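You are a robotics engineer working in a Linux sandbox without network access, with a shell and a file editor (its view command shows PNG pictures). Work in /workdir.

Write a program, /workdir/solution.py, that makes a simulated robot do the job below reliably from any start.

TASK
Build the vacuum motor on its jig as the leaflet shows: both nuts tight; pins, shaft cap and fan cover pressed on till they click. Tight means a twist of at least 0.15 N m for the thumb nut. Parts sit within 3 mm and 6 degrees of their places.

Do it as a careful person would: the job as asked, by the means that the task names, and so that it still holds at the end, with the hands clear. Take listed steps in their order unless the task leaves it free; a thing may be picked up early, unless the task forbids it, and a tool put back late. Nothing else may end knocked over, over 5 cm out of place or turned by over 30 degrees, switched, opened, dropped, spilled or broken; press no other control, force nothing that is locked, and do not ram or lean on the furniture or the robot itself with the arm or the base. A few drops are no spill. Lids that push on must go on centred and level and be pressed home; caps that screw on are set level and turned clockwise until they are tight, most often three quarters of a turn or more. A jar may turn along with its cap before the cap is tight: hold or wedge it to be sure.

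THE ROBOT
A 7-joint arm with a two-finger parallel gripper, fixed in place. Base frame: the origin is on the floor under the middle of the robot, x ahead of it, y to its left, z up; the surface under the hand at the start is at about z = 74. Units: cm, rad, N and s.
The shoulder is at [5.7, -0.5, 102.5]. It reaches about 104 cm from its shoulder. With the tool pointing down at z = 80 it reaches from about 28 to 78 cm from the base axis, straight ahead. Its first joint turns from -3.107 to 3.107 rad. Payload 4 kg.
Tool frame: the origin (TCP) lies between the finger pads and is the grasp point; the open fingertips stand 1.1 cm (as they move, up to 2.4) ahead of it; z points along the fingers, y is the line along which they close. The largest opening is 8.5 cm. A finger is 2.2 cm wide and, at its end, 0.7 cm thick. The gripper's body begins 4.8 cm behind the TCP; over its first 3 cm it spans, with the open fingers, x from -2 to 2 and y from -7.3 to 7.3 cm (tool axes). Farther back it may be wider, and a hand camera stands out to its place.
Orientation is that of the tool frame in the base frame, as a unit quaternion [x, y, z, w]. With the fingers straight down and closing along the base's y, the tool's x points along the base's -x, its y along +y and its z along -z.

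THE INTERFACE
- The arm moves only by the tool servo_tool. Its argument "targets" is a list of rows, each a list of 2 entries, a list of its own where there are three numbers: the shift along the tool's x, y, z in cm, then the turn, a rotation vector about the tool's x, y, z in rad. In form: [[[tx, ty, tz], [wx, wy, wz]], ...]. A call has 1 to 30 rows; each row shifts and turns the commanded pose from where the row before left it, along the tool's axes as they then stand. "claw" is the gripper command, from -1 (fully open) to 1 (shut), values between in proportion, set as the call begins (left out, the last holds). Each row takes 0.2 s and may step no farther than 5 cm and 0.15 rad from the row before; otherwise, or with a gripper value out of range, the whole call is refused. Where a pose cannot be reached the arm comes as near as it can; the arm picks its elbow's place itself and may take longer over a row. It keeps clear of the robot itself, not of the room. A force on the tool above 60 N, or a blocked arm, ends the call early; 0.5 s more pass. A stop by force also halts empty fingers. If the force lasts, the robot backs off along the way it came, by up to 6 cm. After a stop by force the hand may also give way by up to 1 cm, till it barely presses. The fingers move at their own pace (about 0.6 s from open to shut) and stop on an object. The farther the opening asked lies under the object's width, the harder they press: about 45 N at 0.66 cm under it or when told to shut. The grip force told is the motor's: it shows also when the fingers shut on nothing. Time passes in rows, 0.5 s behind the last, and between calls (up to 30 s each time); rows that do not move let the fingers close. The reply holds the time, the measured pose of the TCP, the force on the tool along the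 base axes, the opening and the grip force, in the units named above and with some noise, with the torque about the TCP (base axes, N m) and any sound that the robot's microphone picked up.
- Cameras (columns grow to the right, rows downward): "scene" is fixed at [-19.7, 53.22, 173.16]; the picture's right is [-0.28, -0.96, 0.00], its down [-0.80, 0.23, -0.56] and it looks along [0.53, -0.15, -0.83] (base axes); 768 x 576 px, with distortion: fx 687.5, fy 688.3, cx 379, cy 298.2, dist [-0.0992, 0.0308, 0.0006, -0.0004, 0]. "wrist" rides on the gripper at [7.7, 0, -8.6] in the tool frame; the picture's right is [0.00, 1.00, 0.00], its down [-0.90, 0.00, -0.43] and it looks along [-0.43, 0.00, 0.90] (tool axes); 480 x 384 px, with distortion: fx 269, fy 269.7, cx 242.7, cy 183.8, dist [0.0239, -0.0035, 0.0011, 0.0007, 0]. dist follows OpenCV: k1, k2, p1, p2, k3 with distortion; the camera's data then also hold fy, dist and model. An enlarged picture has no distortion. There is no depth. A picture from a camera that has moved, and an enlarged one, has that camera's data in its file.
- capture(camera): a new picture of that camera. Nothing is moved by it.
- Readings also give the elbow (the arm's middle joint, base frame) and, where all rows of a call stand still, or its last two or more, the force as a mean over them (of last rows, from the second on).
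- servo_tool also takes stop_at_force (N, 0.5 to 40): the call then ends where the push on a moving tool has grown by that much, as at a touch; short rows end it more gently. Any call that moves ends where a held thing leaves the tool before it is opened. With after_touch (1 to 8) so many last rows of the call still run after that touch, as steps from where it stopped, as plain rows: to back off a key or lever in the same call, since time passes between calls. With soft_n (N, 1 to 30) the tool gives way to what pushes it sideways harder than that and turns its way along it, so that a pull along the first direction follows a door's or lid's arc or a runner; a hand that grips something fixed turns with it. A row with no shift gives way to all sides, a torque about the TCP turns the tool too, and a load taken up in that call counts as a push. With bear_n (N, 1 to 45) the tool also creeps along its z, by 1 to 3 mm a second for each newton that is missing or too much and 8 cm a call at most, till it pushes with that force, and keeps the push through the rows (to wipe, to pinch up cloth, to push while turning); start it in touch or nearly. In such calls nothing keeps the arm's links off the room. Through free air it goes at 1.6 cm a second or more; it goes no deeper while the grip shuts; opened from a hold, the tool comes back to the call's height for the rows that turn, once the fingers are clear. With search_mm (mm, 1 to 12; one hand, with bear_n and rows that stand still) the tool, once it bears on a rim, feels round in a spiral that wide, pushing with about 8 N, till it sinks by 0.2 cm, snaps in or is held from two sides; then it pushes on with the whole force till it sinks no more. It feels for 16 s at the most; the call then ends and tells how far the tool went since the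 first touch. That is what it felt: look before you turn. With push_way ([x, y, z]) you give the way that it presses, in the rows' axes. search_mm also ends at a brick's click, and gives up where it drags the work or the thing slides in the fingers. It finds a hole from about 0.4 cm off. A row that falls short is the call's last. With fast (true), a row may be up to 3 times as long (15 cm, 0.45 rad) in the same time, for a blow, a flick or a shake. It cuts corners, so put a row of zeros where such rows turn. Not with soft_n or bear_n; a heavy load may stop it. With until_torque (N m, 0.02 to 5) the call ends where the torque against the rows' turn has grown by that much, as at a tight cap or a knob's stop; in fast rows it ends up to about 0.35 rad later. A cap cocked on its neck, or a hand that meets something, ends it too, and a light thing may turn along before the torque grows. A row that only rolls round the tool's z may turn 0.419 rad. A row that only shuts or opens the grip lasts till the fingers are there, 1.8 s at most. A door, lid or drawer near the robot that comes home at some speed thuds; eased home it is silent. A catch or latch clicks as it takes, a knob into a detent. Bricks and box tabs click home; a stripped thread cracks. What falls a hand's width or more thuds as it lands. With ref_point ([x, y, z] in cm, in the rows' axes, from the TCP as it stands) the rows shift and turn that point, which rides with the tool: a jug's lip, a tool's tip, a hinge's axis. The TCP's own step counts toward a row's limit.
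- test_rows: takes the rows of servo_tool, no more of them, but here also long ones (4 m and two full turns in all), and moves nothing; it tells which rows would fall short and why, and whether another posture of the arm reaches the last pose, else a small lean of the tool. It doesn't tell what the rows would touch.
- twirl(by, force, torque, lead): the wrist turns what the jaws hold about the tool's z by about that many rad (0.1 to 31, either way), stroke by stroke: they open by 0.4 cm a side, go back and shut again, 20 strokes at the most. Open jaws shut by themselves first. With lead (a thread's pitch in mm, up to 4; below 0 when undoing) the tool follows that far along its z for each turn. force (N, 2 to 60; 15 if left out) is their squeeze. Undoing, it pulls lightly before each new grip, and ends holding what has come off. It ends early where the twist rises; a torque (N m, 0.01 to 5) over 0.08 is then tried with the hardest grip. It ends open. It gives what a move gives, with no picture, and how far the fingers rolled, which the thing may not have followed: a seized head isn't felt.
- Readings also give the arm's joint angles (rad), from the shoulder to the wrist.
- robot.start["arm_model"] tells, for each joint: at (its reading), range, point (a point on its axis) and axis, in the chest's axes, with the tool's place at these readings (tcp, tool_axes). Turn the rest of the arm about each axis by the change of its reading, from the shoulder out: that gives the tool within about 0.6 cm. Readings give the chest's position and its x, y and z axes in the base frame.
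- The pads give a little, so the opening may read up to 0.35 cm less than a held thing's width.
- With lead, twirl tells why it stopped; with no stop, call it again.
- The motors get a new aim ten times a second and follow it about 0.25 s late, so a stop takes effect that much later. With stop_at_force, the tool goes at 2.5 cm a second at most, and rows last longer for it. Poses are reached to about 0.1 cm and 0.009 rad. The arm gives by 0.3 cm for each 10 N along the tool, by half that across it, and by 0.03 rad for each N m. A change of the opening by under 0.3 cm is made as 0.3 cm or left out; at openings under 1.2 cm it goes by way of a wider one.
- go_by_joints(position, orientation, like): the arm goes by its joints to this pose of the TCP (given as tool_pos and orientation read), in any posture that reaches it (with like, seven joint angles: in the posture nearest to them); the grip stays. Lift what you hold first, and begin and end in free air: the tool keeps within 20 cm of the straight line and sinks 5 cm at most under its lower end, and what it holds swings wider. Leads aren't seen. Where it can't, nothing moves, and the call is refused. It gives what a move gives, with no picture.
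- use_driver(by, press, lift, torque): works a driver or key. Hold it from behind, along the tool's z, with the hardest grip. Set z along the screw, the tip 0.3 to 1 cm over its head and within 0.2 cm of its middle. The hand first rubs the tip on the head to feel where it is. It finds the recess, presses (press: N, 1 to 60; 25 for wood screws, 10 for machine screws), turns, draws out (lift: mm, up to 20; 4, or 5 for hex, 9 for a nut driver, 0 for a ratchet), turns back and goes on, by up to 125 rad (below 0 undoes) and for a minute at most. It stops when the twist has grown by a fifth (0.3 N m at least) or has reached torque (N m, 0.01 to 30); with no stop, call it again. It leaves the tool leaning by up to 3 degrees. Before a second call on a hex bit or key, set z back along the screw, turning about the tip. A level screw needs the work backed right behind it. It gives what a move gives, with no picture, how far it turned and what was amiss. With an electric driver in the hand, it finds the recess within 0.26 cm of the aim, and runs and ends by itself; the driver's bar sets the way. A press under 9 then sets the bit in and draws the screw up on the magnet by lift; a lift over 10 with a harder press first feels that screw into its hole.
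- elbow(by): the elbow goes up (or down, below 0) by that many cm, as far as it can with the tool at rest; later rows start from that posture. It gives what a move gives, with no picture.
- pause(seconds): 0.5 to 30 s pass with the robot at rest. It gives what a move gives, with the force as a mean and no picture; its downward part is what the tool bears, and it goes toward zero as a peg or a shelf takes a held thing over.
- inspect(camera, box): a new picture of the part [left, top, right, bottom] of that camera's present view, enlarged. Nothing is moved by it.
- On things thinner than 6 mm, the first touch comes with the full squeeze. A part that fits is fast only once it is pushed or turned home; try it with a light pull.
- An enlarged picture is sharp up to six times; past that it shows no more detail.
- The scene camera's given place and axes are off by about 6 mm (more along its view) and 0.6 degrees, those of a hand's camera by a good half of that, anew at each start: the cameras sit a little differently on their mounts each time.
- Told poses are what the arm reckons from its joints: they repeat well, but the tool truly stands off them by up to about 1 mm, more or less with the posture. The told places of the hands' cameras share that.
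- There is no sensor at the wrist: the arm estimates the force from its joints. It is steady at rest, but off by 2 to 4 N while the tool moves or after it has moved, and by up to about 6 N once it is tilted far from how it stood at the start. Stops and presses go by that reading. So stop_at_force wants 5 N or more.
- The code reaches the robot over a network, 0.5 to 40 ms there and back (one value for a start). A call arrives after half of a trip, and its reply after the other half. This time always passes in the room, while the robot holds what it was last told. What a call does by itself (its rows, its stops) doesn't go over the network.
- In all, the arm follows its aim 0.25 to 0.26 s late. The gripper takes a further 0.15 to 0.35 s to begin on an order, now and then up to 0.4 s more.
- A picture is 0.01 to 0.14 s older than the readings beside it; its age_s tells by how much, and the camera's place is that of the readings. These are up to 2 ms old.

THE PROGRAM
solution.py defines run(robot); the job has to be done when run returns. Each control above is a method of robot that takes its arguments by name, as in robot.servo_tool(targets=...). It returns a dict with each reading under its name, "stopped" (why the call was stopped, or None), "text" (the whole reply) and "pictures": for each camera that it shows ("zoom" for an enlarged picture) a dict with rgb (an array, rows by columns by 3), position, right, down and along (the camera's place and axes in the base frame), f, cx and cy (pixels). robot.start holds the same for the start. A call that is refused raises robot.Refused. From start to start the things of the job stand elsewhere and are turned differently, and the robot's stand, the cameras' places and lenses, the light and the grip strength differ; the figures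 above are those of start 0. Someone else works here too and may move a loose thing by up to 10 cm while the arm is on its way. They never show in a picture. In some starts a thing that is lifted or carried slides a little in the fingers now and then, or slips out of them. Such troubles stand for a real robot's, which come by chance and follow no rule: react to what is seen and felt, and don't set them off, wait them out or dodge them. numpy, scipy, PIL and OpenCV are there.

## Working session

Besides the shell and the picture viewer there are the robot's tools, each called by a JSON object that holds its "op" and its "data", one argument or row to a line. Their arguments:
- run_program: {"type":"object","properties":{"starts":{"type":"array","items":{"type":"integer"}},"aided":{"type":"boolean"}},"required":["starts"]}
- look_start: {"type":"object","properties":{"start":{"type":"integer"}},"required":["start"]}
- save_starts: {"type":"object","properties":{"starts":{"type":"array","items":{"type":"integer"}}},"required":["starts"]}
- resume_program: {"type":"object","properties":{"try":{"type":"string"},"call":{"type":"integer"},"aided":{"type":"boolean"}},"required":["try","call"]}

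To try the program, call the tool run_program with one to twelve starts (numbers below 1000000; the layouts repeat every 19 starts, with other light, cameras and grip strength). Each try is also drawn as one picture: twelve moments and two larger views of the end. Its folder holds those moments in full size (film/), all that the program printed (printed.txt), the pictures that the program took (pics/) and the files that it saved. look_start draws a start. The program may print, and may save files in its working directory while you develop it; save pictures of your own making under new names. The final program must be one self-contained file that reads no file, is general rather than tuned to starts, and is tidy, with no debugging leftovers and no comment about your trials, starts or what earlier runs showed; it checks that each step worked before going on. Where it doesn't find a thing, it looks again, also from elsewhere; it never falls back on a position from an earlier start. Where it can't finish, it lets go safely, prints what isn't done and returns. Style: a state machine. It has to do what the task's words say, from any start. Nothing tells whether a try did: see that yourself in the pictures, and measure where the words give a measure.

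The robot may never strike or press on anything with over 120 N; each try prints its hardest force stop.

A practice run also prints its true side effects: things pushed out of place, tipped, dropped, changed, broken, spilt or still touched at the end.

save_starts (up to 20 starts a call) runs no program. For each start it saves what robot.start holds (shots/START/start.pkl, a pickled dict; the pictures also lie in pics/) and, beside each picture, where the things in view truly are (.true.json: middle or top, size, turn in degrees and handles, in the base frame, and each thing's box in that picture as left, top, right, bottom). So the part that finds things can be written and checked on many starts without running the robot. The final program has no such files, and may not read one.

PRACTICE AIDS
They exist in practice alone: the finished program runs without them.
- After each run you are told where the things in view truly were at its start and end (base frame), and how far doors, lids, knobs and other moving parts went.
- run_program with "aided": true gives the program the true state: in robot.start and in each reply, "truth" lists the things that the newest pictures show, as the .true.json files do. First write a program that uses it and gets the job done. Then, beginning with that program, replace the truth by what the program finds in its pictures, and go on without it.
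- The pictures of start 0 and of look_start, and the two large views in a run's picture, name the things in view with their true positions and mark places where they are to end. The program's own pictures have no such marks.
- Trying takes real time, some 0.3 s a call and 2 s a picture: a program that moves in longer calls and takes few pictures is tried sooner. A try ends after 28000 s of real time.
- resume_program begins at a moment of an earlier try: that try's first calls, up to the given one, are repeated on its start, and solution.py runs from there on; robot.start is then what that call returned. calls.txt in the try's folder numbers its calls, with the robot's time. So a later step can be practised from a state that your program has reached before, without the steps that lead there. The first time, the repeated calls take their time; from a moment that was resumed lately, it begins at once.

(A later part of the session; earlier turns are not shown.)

```bash
cd /workdir; cat dev/m6_hand.py dev/m7_arm.py
```

```text
from m5_finder import *


# ---------------------------------------------------------------- the hand's shape and the arm's reach

SHOULDER = np.array([6.0, 0.0, 102.5])
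UPPER_ARM, FOREARM, WRIST = 42.1, 31.4, 30.95
WIDEST = 8.52
PAD = 1.1


def tip_of(opening):
    """How far the fingertips stand ahead of the TCP."""
    return np.sqrt(5.715 ** 2 - (opening / 2 - 0.49) ** 2) - 3.28


def tip_corners(opening):
    return np.array([(x, s * (opening / 2 + y), tip_of(opening)) for x in (-PAD, PAD) for y in (0, 0.7) for s in SIDES])


def hand_at(tool, opening):
    return Thing(hand_kind(round(float(opening), 1)), tool)


@lru_cache(None)
def hand_kind(opening):
    """The gripper in the tool frame; what lies farther from the fingertips has more of a margin round it."""
    gap, tip = opening / 2, tip_of(opening)
    finger = [(PAD, gap, gap + 0.7, tip - 3.75, tip), (0.7, gap, gap + 1.35, tip - 3.9, tip - 0.62),
              (1.4, gap, gap + 3.0, tip - 6.1, tip - 3.8), (1.5, gap + 1.5, 7.1, -9.0, tip - 4.6)]
    solids = [Box((-x, x), (s * y0, s * y1), (z0, z1)) for x, y0, y1, z0, z1 in finger for s in SIDES]
    solids += [Box((-2.0, 2.0), (-5.5, 5.5), (-10.2, max(tip - 6.0, -4.8))),
               Box((-5.9, 0), (-2.1, 2.1), (-12.5, -7.9)), Box((6.0, 10.5), (-2.8, 2.8), (-14.0, -7.7)),
               Box((0, 8.4), (-5.0, 5.0), (-17.2, -13.2)), Round(4.1, -14, -10.0), Round(5.2, -36, -14)]
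    return Kind("hand", solids, [np.zeros((0, 6))])


def tool_at(joints):
    """The tool's pose at these joint angles, to within a cm or so."""
    upper = turn(Z * joints[0]) @ turn(Y * joints[1])
    fore = upper @ turn(-Z * joints[2]) @ turn(Y * joints[3])
    axes = fore @ turn(-Z * joints[4]) @ turn(Y * joints[5]) @ turn(Z * (np.pi - joints[6]))
    return pose(SHOULDER + UPPER_ARM * upper[:, 2] + FOREARM * fore[:, 2] + WRIST * axes[:, 2], axes)


def joints_for(tool, like=np.zeros(7)):
    """The joint angles for the pose with the elbow up, and with the wrist turned the way nearest to like."""
    way = wrist_of(tool) - SHOULDER
    length = np.linalg.norm(way)
    raised = np.arccos(np.clip((UPPER_ARM ** 2 + length ** 2 - FOREARM ** 2) / (2 * UPPER_ARM * length), -1, 1))
    folded = np.arccos(np.clip((length ** 2 - UPPER_ARM ** 2 - FOREARM ** 2) / (2 * UPPER_ARM * FOREARM), -1, 1))
    bearing, leaning = heading(way), np.arccos(way[2] / length) - raised
    x, _, z = tool[:3, :3].T @ turn(Z * bearing) @ turn(Y * (leaning + folded))
    swing = like[4] + wrap(-heading(z) - like[4], np.pi)
    bend = np.arctan2(z @ level(-swing), z[2])
    roll = like[6] + wrap(np.pi - heading(x @ turn(-Z * swing) @ turn(Y * bend)) - like[6])
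    return np.array([bearing, leaning, 0.0, folded, swing, bend, roll])


def wrist_of(tool):
    return tool[:3, 3] - WRIST * tool[:3, 2]


def slack(joints):
    """How near the arm is to a limit of its joints; below 0 it is beyond one."""
    return min(joints[3] - 0.32, 2.38 - joints[3], 1.9 - abs(joints[5]), 2.7 - abs(joints[6]))


def raised(tool, height):
    """The pose that much higher, drawn toward the robot and leant outward as far as the arm's joints ask."""
    tool = shift(z=height) @ tool
    for _ in range(12):
        way = wrist_of(tool) - SHOULDER
        over = np.linalg.norm(way[:2]) - np.sqrt(72.6 ** 2 - way[2] ** 2)
        tool = pose(-max(over, 0.0) * level(heading(way))) @ tool
        if joints_for(tool)[5] < 1.92:
            break
        tool = pose(tool[:3, 3], turn(0.05 * np.cross(level(heading(way)), Z)) @ tool[:3, :3])
    return tool


def gap_between(one, others, most):
    """The least distance between one thing and the others, or most where it is more than that."""
    skin = one.skin
    for other in others:
        if one.distance(other.middle) < other.kind.radius + most:
            near = skin[np.linalg.norm(skin - other.middle, axis=1) < other.kind.radius + most]
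            if len(near):
                most = min(most, other.distance(near).min())
            if most > 0 and other.kind.radius < 10:
                most = min(most, one.distance(other.skin).min())
            if most <= 0:
                break
    return most


def clearance(tool, opening, things, floor, most=0.5):
    """How far hand and forearm keep from the things; below 0 where they touch them or the floor."""
    hand, (bearing, leaning) = hand_at(tool, opening), joints_for(tool)[:2]
    if hand.skin[:, 2].min() < floor + 0.05:
        return -1.0
    elbow = SHOULDER + UPPER_ARM * (np.sin(leaning) * level(bearing) + np.cos(leaning) * Z)
    forearm = np.linspace(wrist_of(tool), elbow, 9)
    for thing in things:
        if thing.middle[2] + thing.kind.radius > forearm[:, 2].min() - 7:
            most = min(most, thing.distance(forearm).min() - 6.0)
    return gap_between(hand, things, most)


def joint_path(start, first, goal, last):
    """Poses and joint angles from start to goal, a row apart, as the joints turn evenly from first to last."""
    misses = [step_of(inverse(tool_at(joints)) @ tool) for tool, joints in ((start, first), (goal, last))]
    rough = [tool_at(joints) for joints in np.linspace(first, last, 7)]
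    rows = max(max(np.linalg.norm(step[:3]) / 4.7, np.linalg.norm(step[3:]) / 0.143)
               for step in (step_of(inverse(a) @ b) for a, b in zip(rough, rough[1:])))
    count = 2 + int(6 * rows)
    angles = np.linspace(first, last, count)
    return [tool_at(joints) @ nudge(miss) for joints, miss in zip(angles, np.linspace(*misses, count))], angles


def straight_path(start, goal, pace=4.0, turn_pace=0.13):
    """Poses on the straight line from start to goal, no more than a row apart."""
    step = step_of(inverse(start) @ goal)
    count = 1 + int(max(np.linalg.norm(step[:3]) / pace, np.linalg.norm(step[3:]) / turn_pace))
    return [start @ nudge(step * k / count) for k in range(1, count + 1)]


def rows_through(poses):
    return [row for a, b in zip(poses, poses[1:]) if not np.allclose(a, b, atol=0.005)
            for row in straight_path(a, b, 4.95, 0.149)] or poses[-1:]
from m6_hand import *


# ---------------------------------------------------------------- the robot

STILL = [[0.0, 0.0, 0.0], [0.0, 0.0, 0.0]]


class Dropped(Trouble):
    """What the fingers held is no longer between them."""


class Arm:
    """Moves the tool and takes pictures with the hand's camera."""

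    def __init__(self, robot):
        self.robot = robot
        self.lens = robot.start["pictures"]["wrist"]
        self.drift = np.zeros(6)
        self.mounts, self.mount_error = [], np.eye(4)
        self.held, self.held_width, self.clicks = None, 0.0, 0
        self.pose = self.aim = self.reply = None
        self.note(robot.start)
        self.mount = inverse(self.told) @ eye_of(self.lens)

    def note(self, reply, doubt=1.0):
        """Takes in a reply. The pose that the motors aim at is reckoned from the rows; doubt tells how far that
        reckoning gives way to the measured pose, which the joints' friction scatters."""
        before = self.pose
        self.clicks += reply is not self.reply and reply.get("heard") in ("snap", "click")
        self.reply, self.opening, self.joints = reply, reply["opening"], np.array(reply["joint angles"])
        self.told = pose(reply["tool_pos"], Rotation.from_quat(reply["orientation"]).as_matrix())
        self.pose = pose(self.told[:3, 3] + self.drift[:3], turn(self.drift[3:]) @ self.told[:3, :3])
        off = step_of(inverse(self.aim) @ self.pose) if doubt < 1 else None
        near = doubt < 1 and np.linalg.norm(off[:3]) < 0.3 and np.linalg.norm(off[3:]) < 0.025
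        self.aim = self.aim @ nudge(doubt * off) if near else self.pose
        if self.held:
            self.held.pose = self.pose @ inverse(before) @ self.held.pose
            if self.opening < self.held_width - min(0.6, 0.55 * self.held_width):
                name, self.held = self.held.kind.name, None
                raise Dropped(f"the {name} left the fingers")
        return reply

    def run(self, path, rest=1, **options):
        """Goes through the poses, and tells why it stopped short of the last one, if it did."""
        path = path + path[-1:] * rest
        for first in range(0, len(path), 30):
            part = path[first:first + 30]
            steps = [step_of(inverse(a) @ b) for a, b in zip([self.aim] + part, part)]
            reply = self.robot.servo_tool(targets=[[step[:3].tolist(), step[3:].tolist()] for step in steps], **options)
            self.aim = part[-1]
            if self.note(reply, 1.0 if reply["stopped"] else 0.3)["stopped"]:
                return reply["stopped"]
        return None

    def move(self, goal, within=0.4, pace=4.0, **options):
        """Goes straight to the goal, and again where it ends too far off."""
        for _ in range(3):
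            stopped = self.run(straight_path(self.aim, goal, pace), **options)
            if stopped or apart(self.pose, goal) < within:
                return stopped
        return None

    def swing(self, goal, joints):
        """Goes to the goal by the joints, into that posture."""
        axes = Rotation.from_matrix(turn(-self.drift[3:]) @ goal[:3, :3]).as_quat()
        try:
            reply = self.robot.go_by_joints(position=(goal[:3, 3] - self.drift[:3]).tolist(), orientation=axes.tolist(),
                                            like=joints.tolist())
        except self.robot.Refused:
            return "refused"
        self.aim = goal
        return self.note(reply, 1.0 if reply["stopped"] else 0.3)["stopped"]

    def feel(self, way, force, pace=0.5):
        """Goes along way (a shift in the base frame) till the push has grown by force; tells whether it did."""
        return bool(self.run(straight_path(self.aim, pose(way) @ self.aim, pace), stop_at_force=force))

    def creep(self, way, pace=0.1):
        """Moves the motors' aim by way (a shift in the base frame), whether the tool can follow or not."""
        count = int(np.ceil(np.linalg.norm(way) / pace - 0.01))
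        row = [(self.pose[:3, :3].T @ way / count).tolist(), STILL[1]]
        return self.note(self.robot.servo_tool(targets=[row] * count))

    def bear(self, way, force, seconds, **options):
        """Pushes along the direction way with that force."""
        way = (self.pose[:3, :3].T @ way).tolist()
        rows = [STILL] * int(seconds / 0.2)
        return self.note(self.robot.servo_tool(targets=rows, bear_n=force, push_way=way, **options))

    def open_to(self, opening):
        self.held = None
        self.note(self.robot.servo_tool(targets=[STILL], claw=float(np.clip(1 - 2 * opening / WIDEST, -1, 1))), 0.0)

    def rise(self, height):
        return self.move(raised(self.aim, height), within=1.0)

    def picture(self, points=None, box=(0, 0, 480, 384)):
        """A picture, enlarged round the points or to the box."""
        if points is not None:
            seen = carry(inverse(self.pose @ self.mount @ self.mount_error), points)
            pixels = [self.lens["cx"], self.lens["cy"]] + self.lens["f"] * seen[:, :2] / np.maximum(seen[:, 2:], 1)
            size = np.array(self.lens["rgb"].shape[1::-1])
            low, high = np.clip(pixels.min(0), 0, size), np.clip(pixels.max(0), 0, size)
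            half = size * np.clip(((high - low) / size).max(), 1 / 6, 1) / 2
            middle = np.clip((low + high) / 2, half, size - half)
            box = np.concatenate([middle - half, middle + half])
        data = self.robot.inspect(camera="wrist", box=[int(round(edge)) for edge in box])["pictures"]["zoom"]
        eye = eye_of(data)
        if self.mounts is not None:
            self.mounts.append(step_of(inverse(self.told @ self.mount) @ eye))
        tool = eye @ inverse(self.mount)
        self.drift = np.concatenate([tool[:3, 3] - self.told[:3, 3], step_of(tool @ inverse(self.told))[3:]])
        self.note(self.reply, 0.0)
        return Picture(data, eye @ self.mount_error, hand_at(self.pose, self.opening))

    def overview(self):
        """A picture from the fixed camera."""
        height, width = self.robot.start["pictures"]["scene"]["rgb"].shape[:2]
        data = self.robot.inspect(camera="scene", box=[0, 0, width, height])["pictures"]["zoom"]
        return Picture(data, eye_of(data))

    def picture_of(self, thing, margin=0.8):
        return self.picture(np.vstack([thing.skin + s * margin * axis for s in SIDES for axis in (X, Y, Z)]))

    def settle_mount(self, error):
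        """Fixes the camera's told place on the tool as the mean of those seen, and how its true place differs."""
        self.mount, self.mounts, self.mount_error = self.mount @ nudge(np.mean(self.mounts, axis=0)), None, error

    def view_pose(self, point, distance, yaw, slant):
        """The tool's pose that shows the point in the free upper half of the picture.

        The camera is on the hand's side toward yaw and looks that way, slant from straight down."""
        ray = turn(Y * 0.2) @ self.mount[:3, 2]
        axes = hand_axes(yaw, slant + angle_between(ray, Z))
        return pose(point - axes @ (self.mount[:3, 3] + distance * ray), axes)
```

```bash
cd /workdir; cat dev/m8_bench.py; cat dev/cal2.py
```

```text
from m7_arm import *


# ---------------------------------------------------------------- what is known of the bench

LARGE = (BRACKET, IMPELLER, COVER, FRAME, STATOR, ROTOR, SEAL)
SMALL = (HOLDER, HOLDER, BEARING, BEARING, NUT, NUT, SPACER, COLLAR, CAP, PIN, PIN)
LIKELY = 0.22
HALVES = ((15, 10, 265, 210), (215, 10, 465, 210))
RINGS = ([(40, 42, 0.0), (60, 42, 0.0), (84, 46, 0.4)], [(93, 48, 0.5), (70, 42, 0.1), (49, 42, 0.0)])
FARTHEST_LEFT = 1.3
MAP_CORNER, MAP_SIZE, MAP_CELL = np.array([-60.0, -120.0]), (380, 480), 0.5
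TABLE_TOP = 74.0
CELLS = np.dstack([np.moveaxis(np.indices(MAP_SIZE), 0, -1) * MAP_CELL + MAP_CORNER, np.full(MAP_SIZE, TABLE_TOP)])


class Bench:
    """Keeps track of the fixtures, the loose parts and the parts that are built in."""

    def __init__(self, arm):
        self.arm, self.floor = arm, TABLE_TOP
        self.jig = self.stand = self.leaflet = None
        self.loose, self.built, self.missing = [], [], list(LARGE + SMALL)
        self.ghosts, self.shunned = [], []
        self.table = np.zeros(MAP_SIZE, bool)

    def things(self, but=None):
        return [thing for thing in [self.jig, self.stand, self.leaflet] + self.built + self.loose
                if thing not in (None, but)]

    # ------------------------------------------------------------ getting about

    def route(self, goal, lifts):
        """Poses and joint angles that take the hand, and what it holds, from over its place to over the goal."""
        arm, things = self.arm, self.things(but=self.arm.held)

        def free(tool, margin):
            load = arm.held and Thing(arm.held.kind, tool @ inverse(arm.pose) @ arm.held.pose)
            if load and (gap_between(load, things, margin) < margin or load.skin[:, 2].min() < self.floor + margin):
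                return False
            return clearance(tool, arm.opening, things, self.floor + margin, margin) >= margin

        for margin in (2.0, 0.6):
            for lift in lifts:
                height = max(arm.aim[2, 3], goal[2, 3]) + lift
                up, over = (raised(tool, max(height - tool[2, 3], 0)) for tool in (arm.aim, goal))
                first = arm.joints + joints_for(up, arm.joints) - joints_for(arm.aim, arm.joints)
                across, angles = joint_path(up, first, over, joints_for(over, joints_for(goal)))
                ends = straight_path(up, arm.aim, 2.0)[:-1] + straight_path(over, goal, 2.0)[:-1]
                if all(free(tool, margin) for tool in across[1:]) and all(free(tool, 0.01) for tool in ends):
                    return across, angles
        raise Trouble("the arm finds no way there")

    def travel(self, goal):
        """Goes up, across and down to the goal: by rows where the arm is at ease, else by its joints."""
        arm = self.arm
        for attempt, lifts in enumerate(((-50, -6, 0, 3, 6, 10, 14, 19, 25), (3, 6, 10, 14, 19, 25), (12, 18, 25))):
            across, angles = self.route(goal, lifts)
            if not attempt and angles[:, 5].min() > 0.5 and abs(angles[0, 2]) < 0.45:
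                stopped = arm.run(rows_through([arm.aim] + across + [goal]))
            else:
                stopped = apart(arm.aim, across[0]) > 0.1 and arm.move(across[0], within=2.0)
                legs = 1 + int(np.abs(angles[-1] - angles[0])[:6].max() / 0.9)
                for k in np.linspace(0, len(across) - 1, legs + 1).round().astype(int)[1:]:
                    stopped = stopped or arm.swing(across[k], angles[k])
                stopped = stopped or (apart(arm.aim, goal) > 0.1 and arm.move(goal))
            if not stopped and apart(arm.pose, goal) < 0.6:
                return
        raise Trouble("the arm does not get there")

    def can_look_from(self, tool):
        joints, things = joints_for(tool), self.things(but=self.arm.held)
        return slack(joints) > 0 and joints[5] > 0.2 and clearance(tool, self.arm.opening, things, self.floor + 2, 2) >= 2

    def view(self, point, distance, swing=0.0, slant=0.0):
        """Takes the camera to where it looks at the point, as nearly in the way asked as arm and room allow."""
        bearing = heading(point - SHOULDER)
        ways = [(abs(more) + abs(aside) * 0.6 + back / 25, more, aside, back) for back in (0, 6, 14)
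                for more in (0, 0.15, 0.3, 0.45, 0.6, 0.8, -0.2) for aside in (0, -0.4, 0.4, -0.9, 0.9, -1.5, 1.5)]
        for _, more, aside, back in sorted(ways):
            tool = self.arm.view_pose(point, distance + back, bearing + np.clip(swing + aside, -2.2, 2.2), slant + more)
            if self.can_look_from(tool):
                return self.travel(tool)
        raise Trouble("the camera can't get there")

    def outlooks(self, thing):
        """The close views that can be had of the thing: a cost, the way from it to the camera and the tool's pose."""
        arm, bearing, found = self.arm, heading(thing.middle - SHOULDER), []
        points, distance = carry(thing.pose, thinned(thing.kind.edges, 40)[:, :3]), 19 + 1.1 * thing.kind.radius
        for swing in (0.0, -0.7, 0.7, -1.4, 1.4, -2.1, 2.1):
            for slant in (-0.3, 0.0, 0.25, 0.5, 0.75, 1.0):
                for back in (0, 7, 15):
                    tool = arm.view_pose(thing.middle, distance + back, bearing + swing, slant)
                    if self.can_look_from(tool):
                        eye = (tool @ arm.mount)[:3, 3]
                        cost = 0.12 * abs(swing) + back / 20 + 0.5 * max(0.6 - joints_for(tool)[5], 0)
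                        found.append((cost, in_sight(points, eye, self.things(but=thing) + [thing]).mean(), eye, tool))
                        break
        if not found:
            raise Trouble(f"the camera can't get to the {thing.kind.name}")
        most = max(shown for _, shown, _, _ in found) + 0.01
        return [(cost + 2 * (1 - shown / most), unit(eye - thing.middle), tool) for cost, shown, eye, tool in found]

    def look_round(self, point, swing, slant):
        """Pictures of what lies round the point."""
        self.view(point, 38, swing, slant)
        return [self.arm.picture(box=box) for box in HALVES]

    # ------------------------------------------------------------ looking over the whole bench

    def sweep(self, offset=0.0):
        """Pictures of the table from arcs round the robot."""
        stops, pictures = [], []
        for k, bearing in enumerate(np.arange(FARTHEST_LEFT - offset, -1.6, -0.46)):
            for radius, distance, slant in RINGS[k % 2]:
                point = SHOULDER * [1, 1, 0] + radius * level(bearing) + self.floor * Z
                if np.linalg.norm(CELLS[self.table] - point, axis=1).min(initial=np.inf) < 5:
                    stops.append((point, distance, 0.0, slant))
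        for stop in stops:
            try:
                self.view(*stop)
            except Trouble:
                continue
            pictures += [self.arm.picture(box=box) for box in HALVES]
        return [picture for picture in pictures if np.mean(picture.colours["mat"] > 0.5) > 0.1]

    def map_table(self, pictures):
        """Finds the table's outline from where the mat shows."""
        mat = np.any([picture.read(picture.colours["mat"], picture.project(CELLS)) > 0.6 for picture in pictures], axis=0)
        labels, count = ndimage.label(ndimage.binary_opening(mat, iterations=3))
        largest = labels == 1 + np.argmax(np.bincount(labels.ravel(), minlength=count + 2)[1:])
        outline = cv2.convexHull(np.argwhere(largest)[:, ::-1].astype(np.int32))
        self.table = cv2.fillConvexPoly(np.zeros(MAP_SIZE, np.uint8), outline, 1) > 0

    def find_leaflet(self, picture):
        """Finds the leaflet, which the arm has to keep clear of, by its outline and by the mat before its foot."""
        feet, best = CELLS[::3, ::3].reshape(-1, 1, 3), (0.0, None)
        face, outline = thinned(LEAFLET.skin, 30), rectangle((-21.1, 21.1), (0, 30), 0)[::2]
        for yaw in np.arange(0, 2 * np.pi, 0.08):
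            place, before = spin(Z, yaw) @ LEAFLET_TILT, carry(spin(Z, yaw), line((-20, -3, 0), (20, -3, 0), 8)[:, :3])
            near = feet[picture.read(picture.colours["mat"], picture.project(feet + before)).mean(1) > 0.4]
            near = near[picture.read(picture.colours["mat"], picture.project(near + carry(place, face)), 1).mean(1) < 0.3]
            if len(near):
                points = near + carry(place, outline[:, :3])
                normals = picture.normals(points, carry(place, outline[:, 3:]))
                scores = picture.agreement(picture.project(points), normals, 2.5).mean(1)
                best = max(best, (scores.max(), pose(near[scores.argmax(), 0]) @ place), key=lambda pair: pair[0])
        if best[0] > LIKELY:
            self.leaflet = Thing(LEAFLET, best[1])
            self.leaflet.pose, _ = fit(self.leaflet, [picture], (1.0, 1.0, 0.1, 0, 0, 0.04))

    def find_fixtures(self, pictures):
        for name, kind in (("jig", JIG), ("stand", STAND)):
            found = sightings(kind, pictures, self.floor, self.things())
            if getattr(self, name) is None and found and found[0][0] > LIKELY:
                setattr(self, name, found[0][1])
        return self.jig is not None and self.stand is not None

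    def find_missing(self, pictures, fallen=False):
        """Looks in the pictures for the parts whose places aren't known; with fallen, however they may lie."""
        for group in [[kind] for kind in LARGE] + [list(dict.fromkeys(SMALL))]:
            found = []
            for kind in (kind for kind in group if kind in self.missing):
                rests = range(len(kind.rests)) if fallen else (0,)
                found += sightings(kind, pictures, self.floor, self.things(), rests)
                if fallen or kind.radius < 2:
                    for shelf, height in self.shelves():
                        found += sightings(kind, pictures, height, self.things(), rests, shelf)
            for score, thing in sorted(found, key=lambda pair: -pair[0]):
                taken = self.things() + [ghost for ghost in self.ghosts if ghost.kind is thing.kind]
                if score > LIKELY and thing.kind in self.missing and not any(overlap(thing, other) for other in taken):
                    self.missing.remove(thing.kind)
                    self.loose.append(thing)

    def lose(self, thing):
        """Takes note that the part isn't where it was thought to be."""
        self.loose.remove(thing)
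        self.missing.append(thing.kind)

    def review(self, pictures):
        """Brings what is known of the loose parts in line with new pictures."""
        for thing in list(self.loose):
            shots = [shot for shot in best_shots(thing, pictures) if shot.inside(shot.project(thing.skin)).all()
                     and in_sight(thing.skin, shot.eye[:3, 3], self.things(but=thing) + [shot.hand]).mean() > 0.7]
            if shots and fit(thing, shots, (0.2, 0.2, 0.03, 0, 0, 0.05), self.things())[1] < LIKELY:
                self.lose(thing)
        self.find_missing(pictures, fallen=True)

    def shelves(self):
        """The flat things on which a small part may lie, each with the height of its top."""
        tops = {JIG: PLATE_TOP, STAND: 3.15, FRAME: 0.6, BRACKET: 2.08, IMPELLER: 1.0}
        return [(thing, thing.pose[2, 3] + tops[thing.kind]) for thing in self.things() if thing.kind in tops]

    def calibrate(self, earlier):
        """Looks at the jig from several sides, which tells both where it is and how the camera sits on the hand;
        puts the earlier pictures right."""
        arm, jig, pictures = self.arm, self.jig, []
        for swing, slant in ((1.7, 0.0), (1.0, 0.5), (0.0, 0.35), (0.0, -0.3), (-1.0, 0.5), (-1.7, 0.0)):
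            self.view(jig.middle, 29, swing, slant)
            pictures.append(arm.picture_of(jig, 1.2))
        jig.pose, error = fit_mount(jig, pictures, self.things())
        arm.settle_mount(error)
        self.floor = jig.pose[2, 3]
        for picture in earlier:
            picture.eye = picture.eye @ error
        self.stand.pose, _ = fit(self.stand, best_shots(self.stand, earlier), (0.5, 0.5, 0.05, 0, 0, 0.1), self.things())
from dbg import *
import glob,re
def pic(d,name):
    j=json.load(open(f'{d}/pics/{name}.json')); rgb=cv2.imread(f'{d}/pics/{name}.png')[...,::-1].copy()
    if 'dist' in j:
        K=np.array([[j['f'],0,j['cx']],[0,j['fy'],j['cy']],[0,0,1]]); K2=K.copy(); K2[1,1]=j['f']
        rgb=cv2.undistort(rgb,K,np.array(j['dist']),None,K2)
    j['rgb']=rgb; return Picture(j,eye_of(j))
def loadrun(d):
    f=sorted(glob.glob(d+'/states/*choose.pkl'))[0]; job,n,_=load(f)
    L=open(d+'/log.txt').read(); first=int(re.findall(r'#(\d+) [^\n]*\nFOUND',L)[0])
    names=sorted(x[len(d)+6:-5] for x in glob.glob(d+'/pics/*zoom.json')); fs=[json.load(open(f'{d}/pics/{x}.json'))['f'] for x in names]; k=[i for i in range(3,len(fs)) if abs(fs[i]-521.5)>1.2][0]; names=names[k:k+6]
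    ps=[pic(d,x) for x in names]
    for p in ps: p.hand=hand_at(p.eye@inverse(job.arm.mount),8.5)
    w=pic(d,'000_wrist'); w.eye=job.arm.mount.copy()
    return job,ps,w
RUNS=[d for d in sorted(glob.glob('/workdir/runs/03[124]*'))]
def fingers(t=1.01,g=4.26,x=1.1,back=3.75):
    e=[]
    for s in SIDES:
        e+=[line((x,s*(g+.7),t-.7),(x,s*(g+.7),t-3.5),16),line((x,s*(g+.2),t-.7),(x,s*(g+.2),t-3.5),16),
            line((-x,s*g,t-.7),(-x,s*g,t-3.3),16),line((-.5,s*g,t),(.5,s*g,t),8),line((x,s*(g+.25),t-back),(x,s*(g+.65),t-back),8)]
    return Kind('f',[Box((0,.1),(0,.1),(0,.1))],e)
if __name__=='__main__':
    ims=[]
    for d in RUNS:
        job,ps,w=loadrun(d); w.eye=w.eye@job.arm.mount_error
        f=Thing(fingers(),np.eye(4)); ab=pose((0,0,0),w.eye[:3,:3])
        T,b=V.fit(f,[w],(.2,.2,.2,.003,.003,.02),about=ab); print(d[14:],step_of(inverse(ab)@T@ab),round(b,2))
        f.pose=T; E=f.kind.edges; pts,off,sl,cl=misfits(w,T,E,.1)
        print('    ',[round(float(np.median(off[a:b])),2) for a,b in ((0,16),(16,32),(32,48),(48,56),(56,64),(64,80),(80,96),(96,112),(112,120),(120,128))])
        if len(ims)<2:
            import look; ims.append(look.big(w,[f],4)[800:,200:1750])
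    cv2.imwrite('/tmp/v/f.png',np.vstack(ims))
```

```bash
cd /workdir; cat dev/m9_plan.py
```

```text
from m8_bench import *


# ---------------------------------------------------------------- how each part can be held

class Grip:
    """A way to hold a part. The pads close along y of frame and touch the patch that xs and zs span in it.

    lowest: how far down the upright part the fingertips may reach where it is built in; None for a grip that only
    serves to move it. flat: the pads meet faces that lie one way only, not a cylinder round the part's axis.
    play: how far the part may hang askew between the pads.
    """

    def __init__(self, width, xs, zs, lowest=None, frame=UPRIGHT, flat=False, play=0.01):
        self.width, self.lowest, self.frame, self.flat, self.play = width, lowest, frame, flat, play
        self.patch = np.array([(x, 0, z) for x in np.unique(np.linspace(*xs, 5)) for z in np.linspace(*zs, 7)])


ENDWISE, CROSSWISE = spin(X, np.pi / 2), spin(Z, np.pi / 2)
GRIPS = {
    FRAME: [Grip(2.08, (3.3, 5.4), (1.8, 4.1), 1.0, flat=True)],
    BEARING: [Grip(2.47, (0, 0), (0.05, 0.75), 0.27)],
    STATOR: [Grip(5.8, (-1.5, 1.5), (1.3, 3.7), 1.0, CROSSWISE, flat=True), Grip(5.8, (0, 0), (3.85, 4.55), flat=True)],
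    ROTOR: [Grip(0.8, (0, 0), (11.8, 13.7), 11.0), Grip(3.96, (0, 0), (4.7, 7.4), 3.7)],
    HOLDER: [Grip(2.0, (1.3, 2.3), (0.1, 1.3), 1.05, flat=True), Grip(1.4, (-1.2, -0.4), (0.1, 1.3), flat=True),
             Grip(1.4, (-2.6, -1.8), (0.1, 1.3), flat=True),
             Grip(5.8, (-0.5, 0.5), (0.3, 1.1), None, shift(-0.5) @ CROSSWISE, flat=True)],
    PIN: [Grip(1.17, (0, 0), (1.7, 2.55), 1.62), Grip(1.17, (0, 0), (1.6, 2.55), 0.85),
          Grip(2.6, (0, 0), (-0.1, 0.1), None, shift(z=1.3) @ ENDWISE)],
    BRACKET: [Grip(3.54, (0, 0), (2.2, 2.9), 2.25)],
    NUT: [Grip(2.14, (0, 0), (0.9, 1.6), 1.1)],
    SPACER: [Grip(1.7, (0, 0), (0.1, 0.9), 0.2)],
    IMPELLER: [Grip(3.56, (0, 0), (1.2, 2.05), 1.2)],
    COLLAR: [Grip(1.48, (0, 0), (0.3, 0.85), 0.45)],
    CAP: [Grip(1.4, (0, 0), (0.8, 1.8), 0.7), Grip(2.0, (-0.4, 0.4), (-0.4, 0.4), None, shift(z=1.0) @ ENDWISE)],
    COVER: [Grip(4.34, (0, 0), (4.5, 5.4), 4.45)],
    SEAL: [Grip(0.92, (0, 0), (0.1, 0.9), 0.5, shift(y=2.42), play=0.08)],
}


class Target:
    """Where a part is to go next. goals are pairs of a pose and its cost; way is the side from which the part comes,
    in its own axes. entry: how far from the goal it meets what takes it, 0 on the mat. release: how far from the goal
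    the fingers let it go. step: the leaflet's step, if the part is built in there."""

    def __init__(self, goals, grips, way=Z, entry=0.0, release=0.0, step=None):
        self.goals, self.grips, self.way, self.entry, self.release, self.step = goals, grips, way, entry, release, step


class Grasp:
    """A grip with the tool's pose on the part."""

    def __init__(self, grip, tool, cost):
        self.grip, self.tool, self.cost = grip, tool, cost
        self.opening = min(grip.width + 1.0, WIDEST)
        self.let_go = max(grip.width + 0.5, 1.3)


class Move:
    """A part's way from where it lies to one of a target's goals."""

    def __init__(self, thing, grasp, target, goal, cost):
        self.thing, self.grasp, self.target, self.goal, self.cost = thing, grasp, target, goal, cost
        self.sighted = np.eye(4)


def turns_of(period, step=np.pi / 12):
    """The turns about z by multiples of the period, or in small steps all round where there is none."""
    return [spin(Z, angle) for angle in np.arange(0, 2 * np.pi - 0.01, period or step)]


def seat_pads(grip, frame, axes, limits):
    """Where the TCP goes so that the pads bear best on the patch, and how well they do (0 to 1).

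    Each limit is a direction and the least level along it that the fingertips may reach."""
    patch, tip = carry(frame, grip.patch), tip_of(grip.width)
    middle = patch.mean(0)
    flat = (patch - middle) @ axes
    x, depth = (grid.ravel() for grid in np.meshgrid(np.arange(-1.5, 1.51, 0.05), np.arange(-0.4, 2.0, 0.05)))
    offsets = np.column_stack([x, np.zeros_like(x), tip - depth])
    corners = np.vstack([tip_corners(grip.width), tip_corners(min(grip.width + 1.0, WIDEST))])
    allowed = np.ones(len(x), bool)
    for way, least in limits:
        allowed &= middle @ way + (corners @ axes.T @ way).min() - offsets @ axes.T @ way >= least
    if not allowed.any():
        return None, 0.0
    x, depth = x[allowed], depth[allowed]
    within = np.minimum(PAD - np.abs(x[:, None] + flat[:, 0]), depth[:, None] - flat[:, 2])
    bite = np.sqrt(np.clip(within / 0.6, 0, 1)).mean(1)
    best = np.argmax(bite - 0.02 * np.abs(x) - 0.01 * depth)
    return middle - axes @ offsets[allowed][best], bite[best]


def awkwardness(tool):
    """A cost for the hand's tilt and for a strained posture; endless where the arm can't be there."""
    tilt = np.arccos(np.clip(-tool[2, 2], -1, 1))
    if tilt > 1.35:
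        return np.inf
    joints = joints_for(tool)
    strain = 0.08 * joints[6] ** 2 + 0.5 * max(0.4 - joints[5], 0) + 2 * max(joints[3] - 2.1, joints[5] - 1.45, 0)
    return tilt ** 2 + strain if slack(joints) >= 0 else np.inf


def grasps_of(thing, target):
    """All the ways to take the thing where it lies that also let it be put at the target."""
    floor, axis = thing.skin[:, 2].min(), thing.pose[:3, :3] @ target.way
    for grip in target.grips:
        lowest = grip.lowest if target.entry else (thing.kind.skin @ target.way).min() + 0.15
        limits = [(Z, floor + 0.15), (axis, thing.pose[:3, 3] @ axis + lowest)]
        for own_turn in turns_of(thing.kind.period * grip.flat):
            frame = thing.pose @ own_turn @ grip.frame
            slope = abs(frame[2, 1])
            for roll in (0.0, -0.25, 0.25) if grip.flat and not target.entry else (0.0,):
                for pitch in np.radians(np.arange(0, 360, 15)) if slope < 0.55 else ():
                    for flip in (0.0, np.pi) if grip.flat else (0.0,):
                        axes = frame[:3, :3] @ turn(Y * pitch) @ turn(Z * flip) @ turn(X * roll)
                        if -axes[2, 2] > 0.22 and axes[:, 2] @ axis < 0.01:
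                            place, bite = seat_pads(grip, frame, axes, limits)
                            if bite > 0.12:
                                cost = 0.8 * (1 - bite) + 3 * abs(roll) + 1.5 * slope + 0.5 * (grip.lowest is None)
                                yield Grasp(grip, inverse(thing.pose) @ pose(place, axes), cost)


class Planner:
    """Weighs the ways to move one thing among the others."""

    def __init__(self, bench, thing, others):
        self.bench, self.thing, self.others, self.known = bench, thing, others, {}

    def strain(self, tool):
        """A cost for the arm's posture, and for a pose at which something has gone wrong before."""
        key = tuple(np.round(tool[:3].ravel(), 1) + 0.0)
            self.known[key] = awkwardness(tool) + sum(0.4 + 1.5 * (np.abs(old - tool)[:3, :3].max() < 0.45)
                                                      for old in self.bench.shunned if apart(old, tool) < 3)

    def crowding(self, tool, grip, opening, steps, things):
        """A cost for coming near things at that pose and on the way to it."""
        key = (grip, opening, len(things), *np.round(tool[:3].ravel(), 1) + 0.0)
            gap = clearance(tool, grip.width, self.others, self.bench.floor, 0.4)
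            for step in steps:
                if gap > 0.06:
                    gap = min(gap, clearance(pose(step) @ tool, opening, things, self.bench.floor, 0.4))
            self.known[key] = 3 * (0.4 - gap) if gap > 0.06 else np.inf

    def taking(self, grasp):
        return self.crowding(self.thing.pose @ grasp.tool, grasp.grip, grasp.opening, [0 * Z, 1.5 * Z, 4 * Z],
                             self.others + [self.thing])

    def putting(self, grasp, target, goal):
        back = goal[:3, :3] @ target.way * (target.entry - target.release + 1.0)
        return self.crowding(goal @ pose(target.way * target.release) @ grasp.tool, grasp.grip, grasp.let_go,
                             [0 * Z, back / 2, back, 4 * Z], self.others)

    def best(self, target, held=None):
        """The best move to the target, or None; held is the grasp where the fingers have the thing already."""
        choices, short = [], pose(target.way * target.release)
        for grasp in [held] if held else grasps_of(self.thing, target):
            first = 0.0 if held else grasp.cost + self.strain(self.thing.pose @ grasp.tool)
            if np.isfinite(first):
                choices += [(first + cost + self.strain(goal @ short @ grasp.tool), grasp, goal)
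                            for goal, cost in target.goals]
        best, least = None, np.inf
        for cost, grasp, goal in sorted(choices, key=lambda choice: choice[0]):
            if cost >= least:
                break
            cost += 0.0 if held else self.taking(grasp)
            if cost < least:
                cost += self.putting(grasp, target, goal)
            if cost < least:
                best, least = Move(self.thing, grasp, target, goal, cost), cost
        return best

    def hardship(self):
        """The cost of the easiest way to pick the thing up."""
        thing, least = self.thing, np.inf
        grasps = grasps_of(thing, Target([], GRIPS[thing.kind], thing.pose[2, :3]))
        costs = [(grasp.cost + self.strain(thing.pose @ grasp.tool), grasp) for grasp in grasps]
        for cost, grasp in sorted(costs, key=lambda pair: pair[0]):
            if cost < least:
                least = min(least, cost + self.taking(grasp))
        return least

    def halt(self, target):
        """The best move of the thing, as it lies, to a free place from which it can go on to the target, or None;
        and the cost of going on from there."""
        thing, known = self.thing, {}

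        def onward(goal):
            axis = goal[:3, 2] if thing.kind.period == 0 else goal[:3, :2].ravel()
            key = (*np.round(carry(goal, thing.kind.middle)), *np.round(axis, 1) + 0.0)
            if key not in known:
                move = Planner(self.bench, Thing(thing.kind, goal), self.others).best(target)
                known[key] = move.cost if move else np.inf
            return known[key]

        halt = on_the_mat(self.bench, thing, thing.pose)
        halt.goals = [(goal, cost + 2 * min(onward(goal), 8.0)) for goal, cost in halt.goals]
        move = self.best(halt)
        return move, onward(move.goal) if move else np.inf


def free_spots(bench, thing, count=4):
    """Places on the mat, handy to the arm and with room round them, other than where the thing lies."""
    cells = CELLS[::3, ::3].reshape(-1, 3)
    reach = np.linalg.norm((cells - SHOULDER)[:, :2], axis=1)
    size = np.linalg.norm((thing.skin - thing.middle)[:, :2], axis=1).max()
    edge = ndimage.distance_transform_edt(bench.table)[::3, ::3].ravel() * MAP_CELL - size
    usable = (reach > 40) & (reach < 70) & (edge > 3) & (np.linalg.norm(cells - thing.middle, axis=1) > 5)
    usable &= np.abs(heading((cells - SHOULDER).T)) < FARTHEST_LEFT
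    cells, reach, room = cells[usable], reach[usable], edge[usable]
    for other in bench.things(but=thing):
        room = np.minimum(room, np.min([other.distance(cells + Z * z) for z in (0.5, 1.7, 5.0)], axis=0) - size)
    costs = (0.25 * np.maximum(6 - room, 0) + ((reach - 54) / 16) ** 2
             + 0.1 * np.maximum(20 + size - np.linalg.norm(cells - bench.jig.middle, axis=1), 0)
             + np.linalg.norm(cells - thing.middle, axis=1) / 100)
    spots = []
    for k in np.argsort(costs):
        if room[k] > 1.2 and all(np.linalg.norm(cells[k] - spot) > 6 for spot, _ in spots):
            spots.append((np.append(cells[k, :2], bench.floor), costs[k]))
        if len(spots) == count:
            break
    return spots


def on_the_mat(bench, thing, rest):
    """The target of putting the thing down somewhere free, to lie as in the pose rest."""
    rest = thing.kind.settled(pose(axes=rest[:3, :3]))
    goals = [(pose(spot) @ yaw @ rest, cost) for spot, cost in free_spots(bench, thing)
             for yaw in turns_of(0.0, np.pi / 6)]
    return Target(goals, GRIPS[thing.kind], rest[2, :3])
```

```bash
cd /workdir; cat dev/ma_build.py
```

```text
from m9_plan import *


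# ---------------------------------------------------------------- the skills

SEEN = 0.35
ON_TABLE = np.array([0.4, 0.4, 0.04, 0.0, 0.0, 0.16])
ON_JIG = np.array([0.07, 0.07, 0.04, 0.0, 0.0, 0.01])
IN_PLACE = np.array([0.15, 0.15, 0.3, 0.04, 0.04, 0.03])
ASKEW = np.array([1.0, 1.0, 0.8, 0.15, 0.15, 0.15])
IN_HAND = np.array([0.1, 0.06, 0.015, 0.0, 0.025, 0.01])
SLID = np.array([0.5, 0.05, 0.5, 0.03, 0.25, 0.12])
PRESS_FACES = {BEARING: (0.8, 1.3), PIN: (2.59, 0.0), CAP: (2.0, 0.0), COVER: (4.3, 4.9), SEAL: (0.95, 4.8)}
HARDEST_PRESS = 50.0
NUT_LEAD, NUT_TORQUE = 0.8, 0.25


class Worker:
    """Looks at, takes, puts in and fastens one part."""

    def __init__(self, arm, bench):
        self.arm, self.bench = arm, bench
        self.grip = self.tracing = None

    def locate(self, thing):
        """Looks at a loose part from close by, and if need be from another side; tells whether it is there."""
        outlooks = sorted(self.bench.outlooks(thing), key=lambda look: look[0] + 1.5 * angle_between(look[1], Z))
        aside = [look for look in outlooks if angle_between(look[1], outlooks[0][1]) > 0.35]
        for _, _, tool in outlooks[:1] + aside[:1]:
            self.bench.travel(tool)
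            place, borne = fit(thing, [self.arm.picture_of(thing, 1.5)], ON_TABLE, self.bench.things())
            if borne > SEEN:
                thing.pose = place
                return True
        return False

    def take(self, thing, grasp):
        arm, bench, name = self.arm, self.bench, thing.kind.name
        arm.open_to(grasp.opening)
        bench.travel(raised(thing.pose @ grasp.tool, 4.0))
        place, borne = fit(thing, [arm.picture_of(thing)], ON_TABLE * 0.4, bench.things())
        if borne < SEEN:
            raise Trouble(f"the {name} doesn't show under the fingers")
        thing.pose, goal = place, place @ grasp.tool
        if arm.move(shift(z=1.5) @ goal, within=0.5, stop_at_force=15) or arm.move(goal, 0.15, 0.5, stop_at_force=12):
            raise Trouble(f"the fingers met something on their way to the {name}")
        arm.open_to(0.0)
        aside = (inverse(arm.pose) @ thing.pose @ grasp.tool)[1, 3]
        thing.pose, self.grip, self.tracing = pose(-aside * arm.pose[:3, 1]) @ thing.pose, grasp.grip, thing.kind
        if abs(arm.opening - grasp.grip.width + 0.05) > 0.33 or self.look_in_hand(thing)[0] < SEEN:
            arm.open_to(grasp.opening)
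            raise Trouble(f"the fingers did not get the {name}")
        arm.held, arm.held_width = thing, grasp.grip.width

    def lift(self):
        """Lifts the held part clear of what it lay on or stood in."""
        thing, others = self.arm.held, self.bench.things(but=self.arm.held)
        clear = (z for z in (3, 5, 8, 11, 14) if gap_between(Thing(thing.kind, shift(z=z) @ thing.pose), others, 1) > 0.3)
        self.arm.rise(next(clear, 3))

    def look_in_hand(self, thing):
        """Measures how the part sits in the fingers, going by how it looked there before. Gives how well the picture
        bears that out, and whether the part has slid."""
        arm, before, play = self.arm, thing.pose, np.array([0, 0, 0, self.grip.play, 0, 0])
        pictures, pads = [arm.picture_of(thing, 1.2)], arm.pose @ shift(z=tip_of(self.grip.width) - 0.6)
        trace = Thing(self.tracing, thing.pose)
        place, borne = fit(trace, pictures, SLID + play, about=pads)
        if borne > fit(trace, pictures, IN_HAND / 4, about=pads)[1] + 0.15:
            thing.pose = place
        ray = carry(inverse(pads), pictures[0].eye[:3, 3])
        along_ray = pads @ spin(Y, np.arctan2(-ray[0], -ray[2]))
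        thing.pose, borne = fit(thing, pictures, IN_HAND + play, about=along_ray)
        if borne > SEEN:
            self.tracing = traced(thing, pictures[0])
        change = step_of(inverse(pads) @ thing.pose @ inverse(before) @ pads)
        return borne, np.linalg.norm(change[:3]) > 0.3 or np.linalg.norm(change[3:]) > 0.1

    def sight(self, things, pictures):
        """The small motion that brings things which stand together in line with the pictures."""
        others = [other for other in self.bench.things() if other not in things]
        motion, borne = fit(Thing(Assembly(things), np.eye(4)), pictures, ON_JIG, others)
        return motion if borne > SEEN else np.eye(4)

    def tool_for(self, target, goal, height):
        """The tool's pose that has the held part that far from its goal."""
        return goal @ pose(target.way * height) @ inverse(self.arm.held.pose) @ self.arm.pose

    def insert(self, target, goal):
        """Takes the held part in, feeling round for the way if it catches; tells whether it got there."""
        arm, way = self.arm, goal[:3, :3] @ target.way
        end, depth = target.release or -0.4, target.entry - target.release
        enough = target.entry + 0.15 if depth < 0.3 else target.release + min(0.3, depth / 4)

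        def height():
            return offsets(arm.held.pose, goal, target.way)[0]

        for above, pace in ((1.1, 0.6), (0.4, 0.4)):
            if height() > target.entry + above:
                arm.move(self.tool_for(target, goal, target.entry + above), pace=pace, stop_at_force=15)
        arm.run(straight_path(arm.aim, self.tool_for(target, goal, end), 0.3), stop_at_force=10)
        if not target.entry:
            return height() < 0.45
        for search in ({},) if depth < 0.5 else ({}, {"search_mm": 3}, {"search_mm": 5}):
            for _ in range(3):
                before = height()
                if before > enough:
                    arm.bear(-way, 12, 0.4 if search else 1.0, **search)
                if height() > before - 0.15:
                    break
                if height() > enough:
                    arm.feel(way * (end - height()), 10, 0.3)
        return height() < enough and offsets(arm.held.pose, goal, target.way)[1] < 0.4

    def let_go(self, grasp):
        self.arm.open_to(grasp.let_go)
        self.arm.move(raised(self.arm.aim, 4.0), within=1.0, pace=1.5)

    def screw(self):
        """Runs the held nut down its rod; tells whether it is tight, so that a second try turns it no farther."""
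        arm, self.arm.held = self.arm, None
        for _ in range(7):
            reply = arm.note(arm.robot.twirl(by=31.0, lead=NUT_LEAD, torque=NUT_TORQUE))
            if "torque" in (reply["stopped"] or "") and reply["fingers rolled"] < 0.5:
                return True
        return False

    def press(self, thing, goal, clicks):
        """Presses the part down with the fingertips, harder and harder, till it clicks or sits and sinks no more."""
        arm, bench, (face, opening) = self.arm, self.bench, PRESS_FACES[thing.kind]
        point, others, heard = carry(goal, Z * face), bench.things(but=thing), arm.clicks
        tools = [pose(point + Z * tip_of(opening), hand_axes(heading(point - SHOULDER) + yaw))
                 for yaw in np.linspace(-2.4, 2.4, 49)]
        tool = max(tools, key=lambda tool: min(clearance(shift(z=z) @ tool, opening, others, bench.floor, 0.5)
                                               for z in (0.3, 2, 5)) - 0.3 * awkwardness(tool))
        over = max(thing.pose[2, 3] - goal[2, 3], 0) + 0.7
        arm.open_to(opening)
        bench.travel(shift(z=over + 4) @ tool)
        arm.move(shift(z=over + 0.7) @ tool, stop_at_force=10)
        arm.move(shift(z=over) @ tool, pace=0.4, stop_at_force=10)
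        arm.feel(-Z * (over + 0.4), 8, 0.3)
        heights, pushed = [np.inf, np.inf], np.zeros(3)
        for _ in range(18):
            off, force = arm.pose[:3, 3] - tool[:3, 3], np.array(arm.reply["wrist_force"])
            heights.append(off[2])
            seated = not clicks and heights[-1] < 0.22 and heights[-3] - heights[-1] < 0.06
            if seated or arm.clicks > heard or force[2] > HARDEST_PRESS:
                break
            way = (0.015 * force - 0.5 * off) * [1, 1, 0] - 0.3 * Z
            if arm.creep(way)["stopped"]:
                pushed = np.zeros(3)
                break
            pushed = pushed + way
        arm.creep(0.6 * Z - pushed, 0.5)
        arm.open_to(opening + 0.6)
        arm.rise(3.0)

    def examine(self, thing, goal, target, base):
        """Looks at a part that was put on base, from two sides. Gives the motion that brings base in line with the
        pictures, and the part's pose in them; None for that where it doesn't show near its goal."""
        bench, pictures = self.bench, []
        outlooks = bench.outlooks(thing)
        pairs = [(a[0] + b[0] - 1.5 * min(angle_between(a[1], b[1]), 0.75), a[2], b[2]) for a in outlooks for b in outlooks]
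        for tool in sorted(min(pairs, key=lambda pair: pair[0])[1:], key=lambda tool: apart(tool, self.arm.pose)):
            bench.travel(tool)
            pictures.append(self.arm.picture_of(thing, max(4.5 - thing.kind.radius, 1.0)))
        motion, others = self.sight(base, pictures), bench.things(but=thing)
        guesses = [Thing(thing.kind, motion @ goal @ pose(target.way * height))
                   for height in np.linspace(0, target.entry, 2 + int(target.entry))]
        fits = [fit(guess, pictures, IN_PLACE, others) for guess in guesses]
        if max(borne for _, borne in fits) < 0.5:
            fits += [fit(Thing(thing.kind, fit(guess, pictures, ASKEW, others)[0]), pictures, IN_PLACE, others)
                     for guess in guesses]
        place, borne = max(fits, key=lambda pair: pair[1])
        return motion, place if borne > SEEN else None
```

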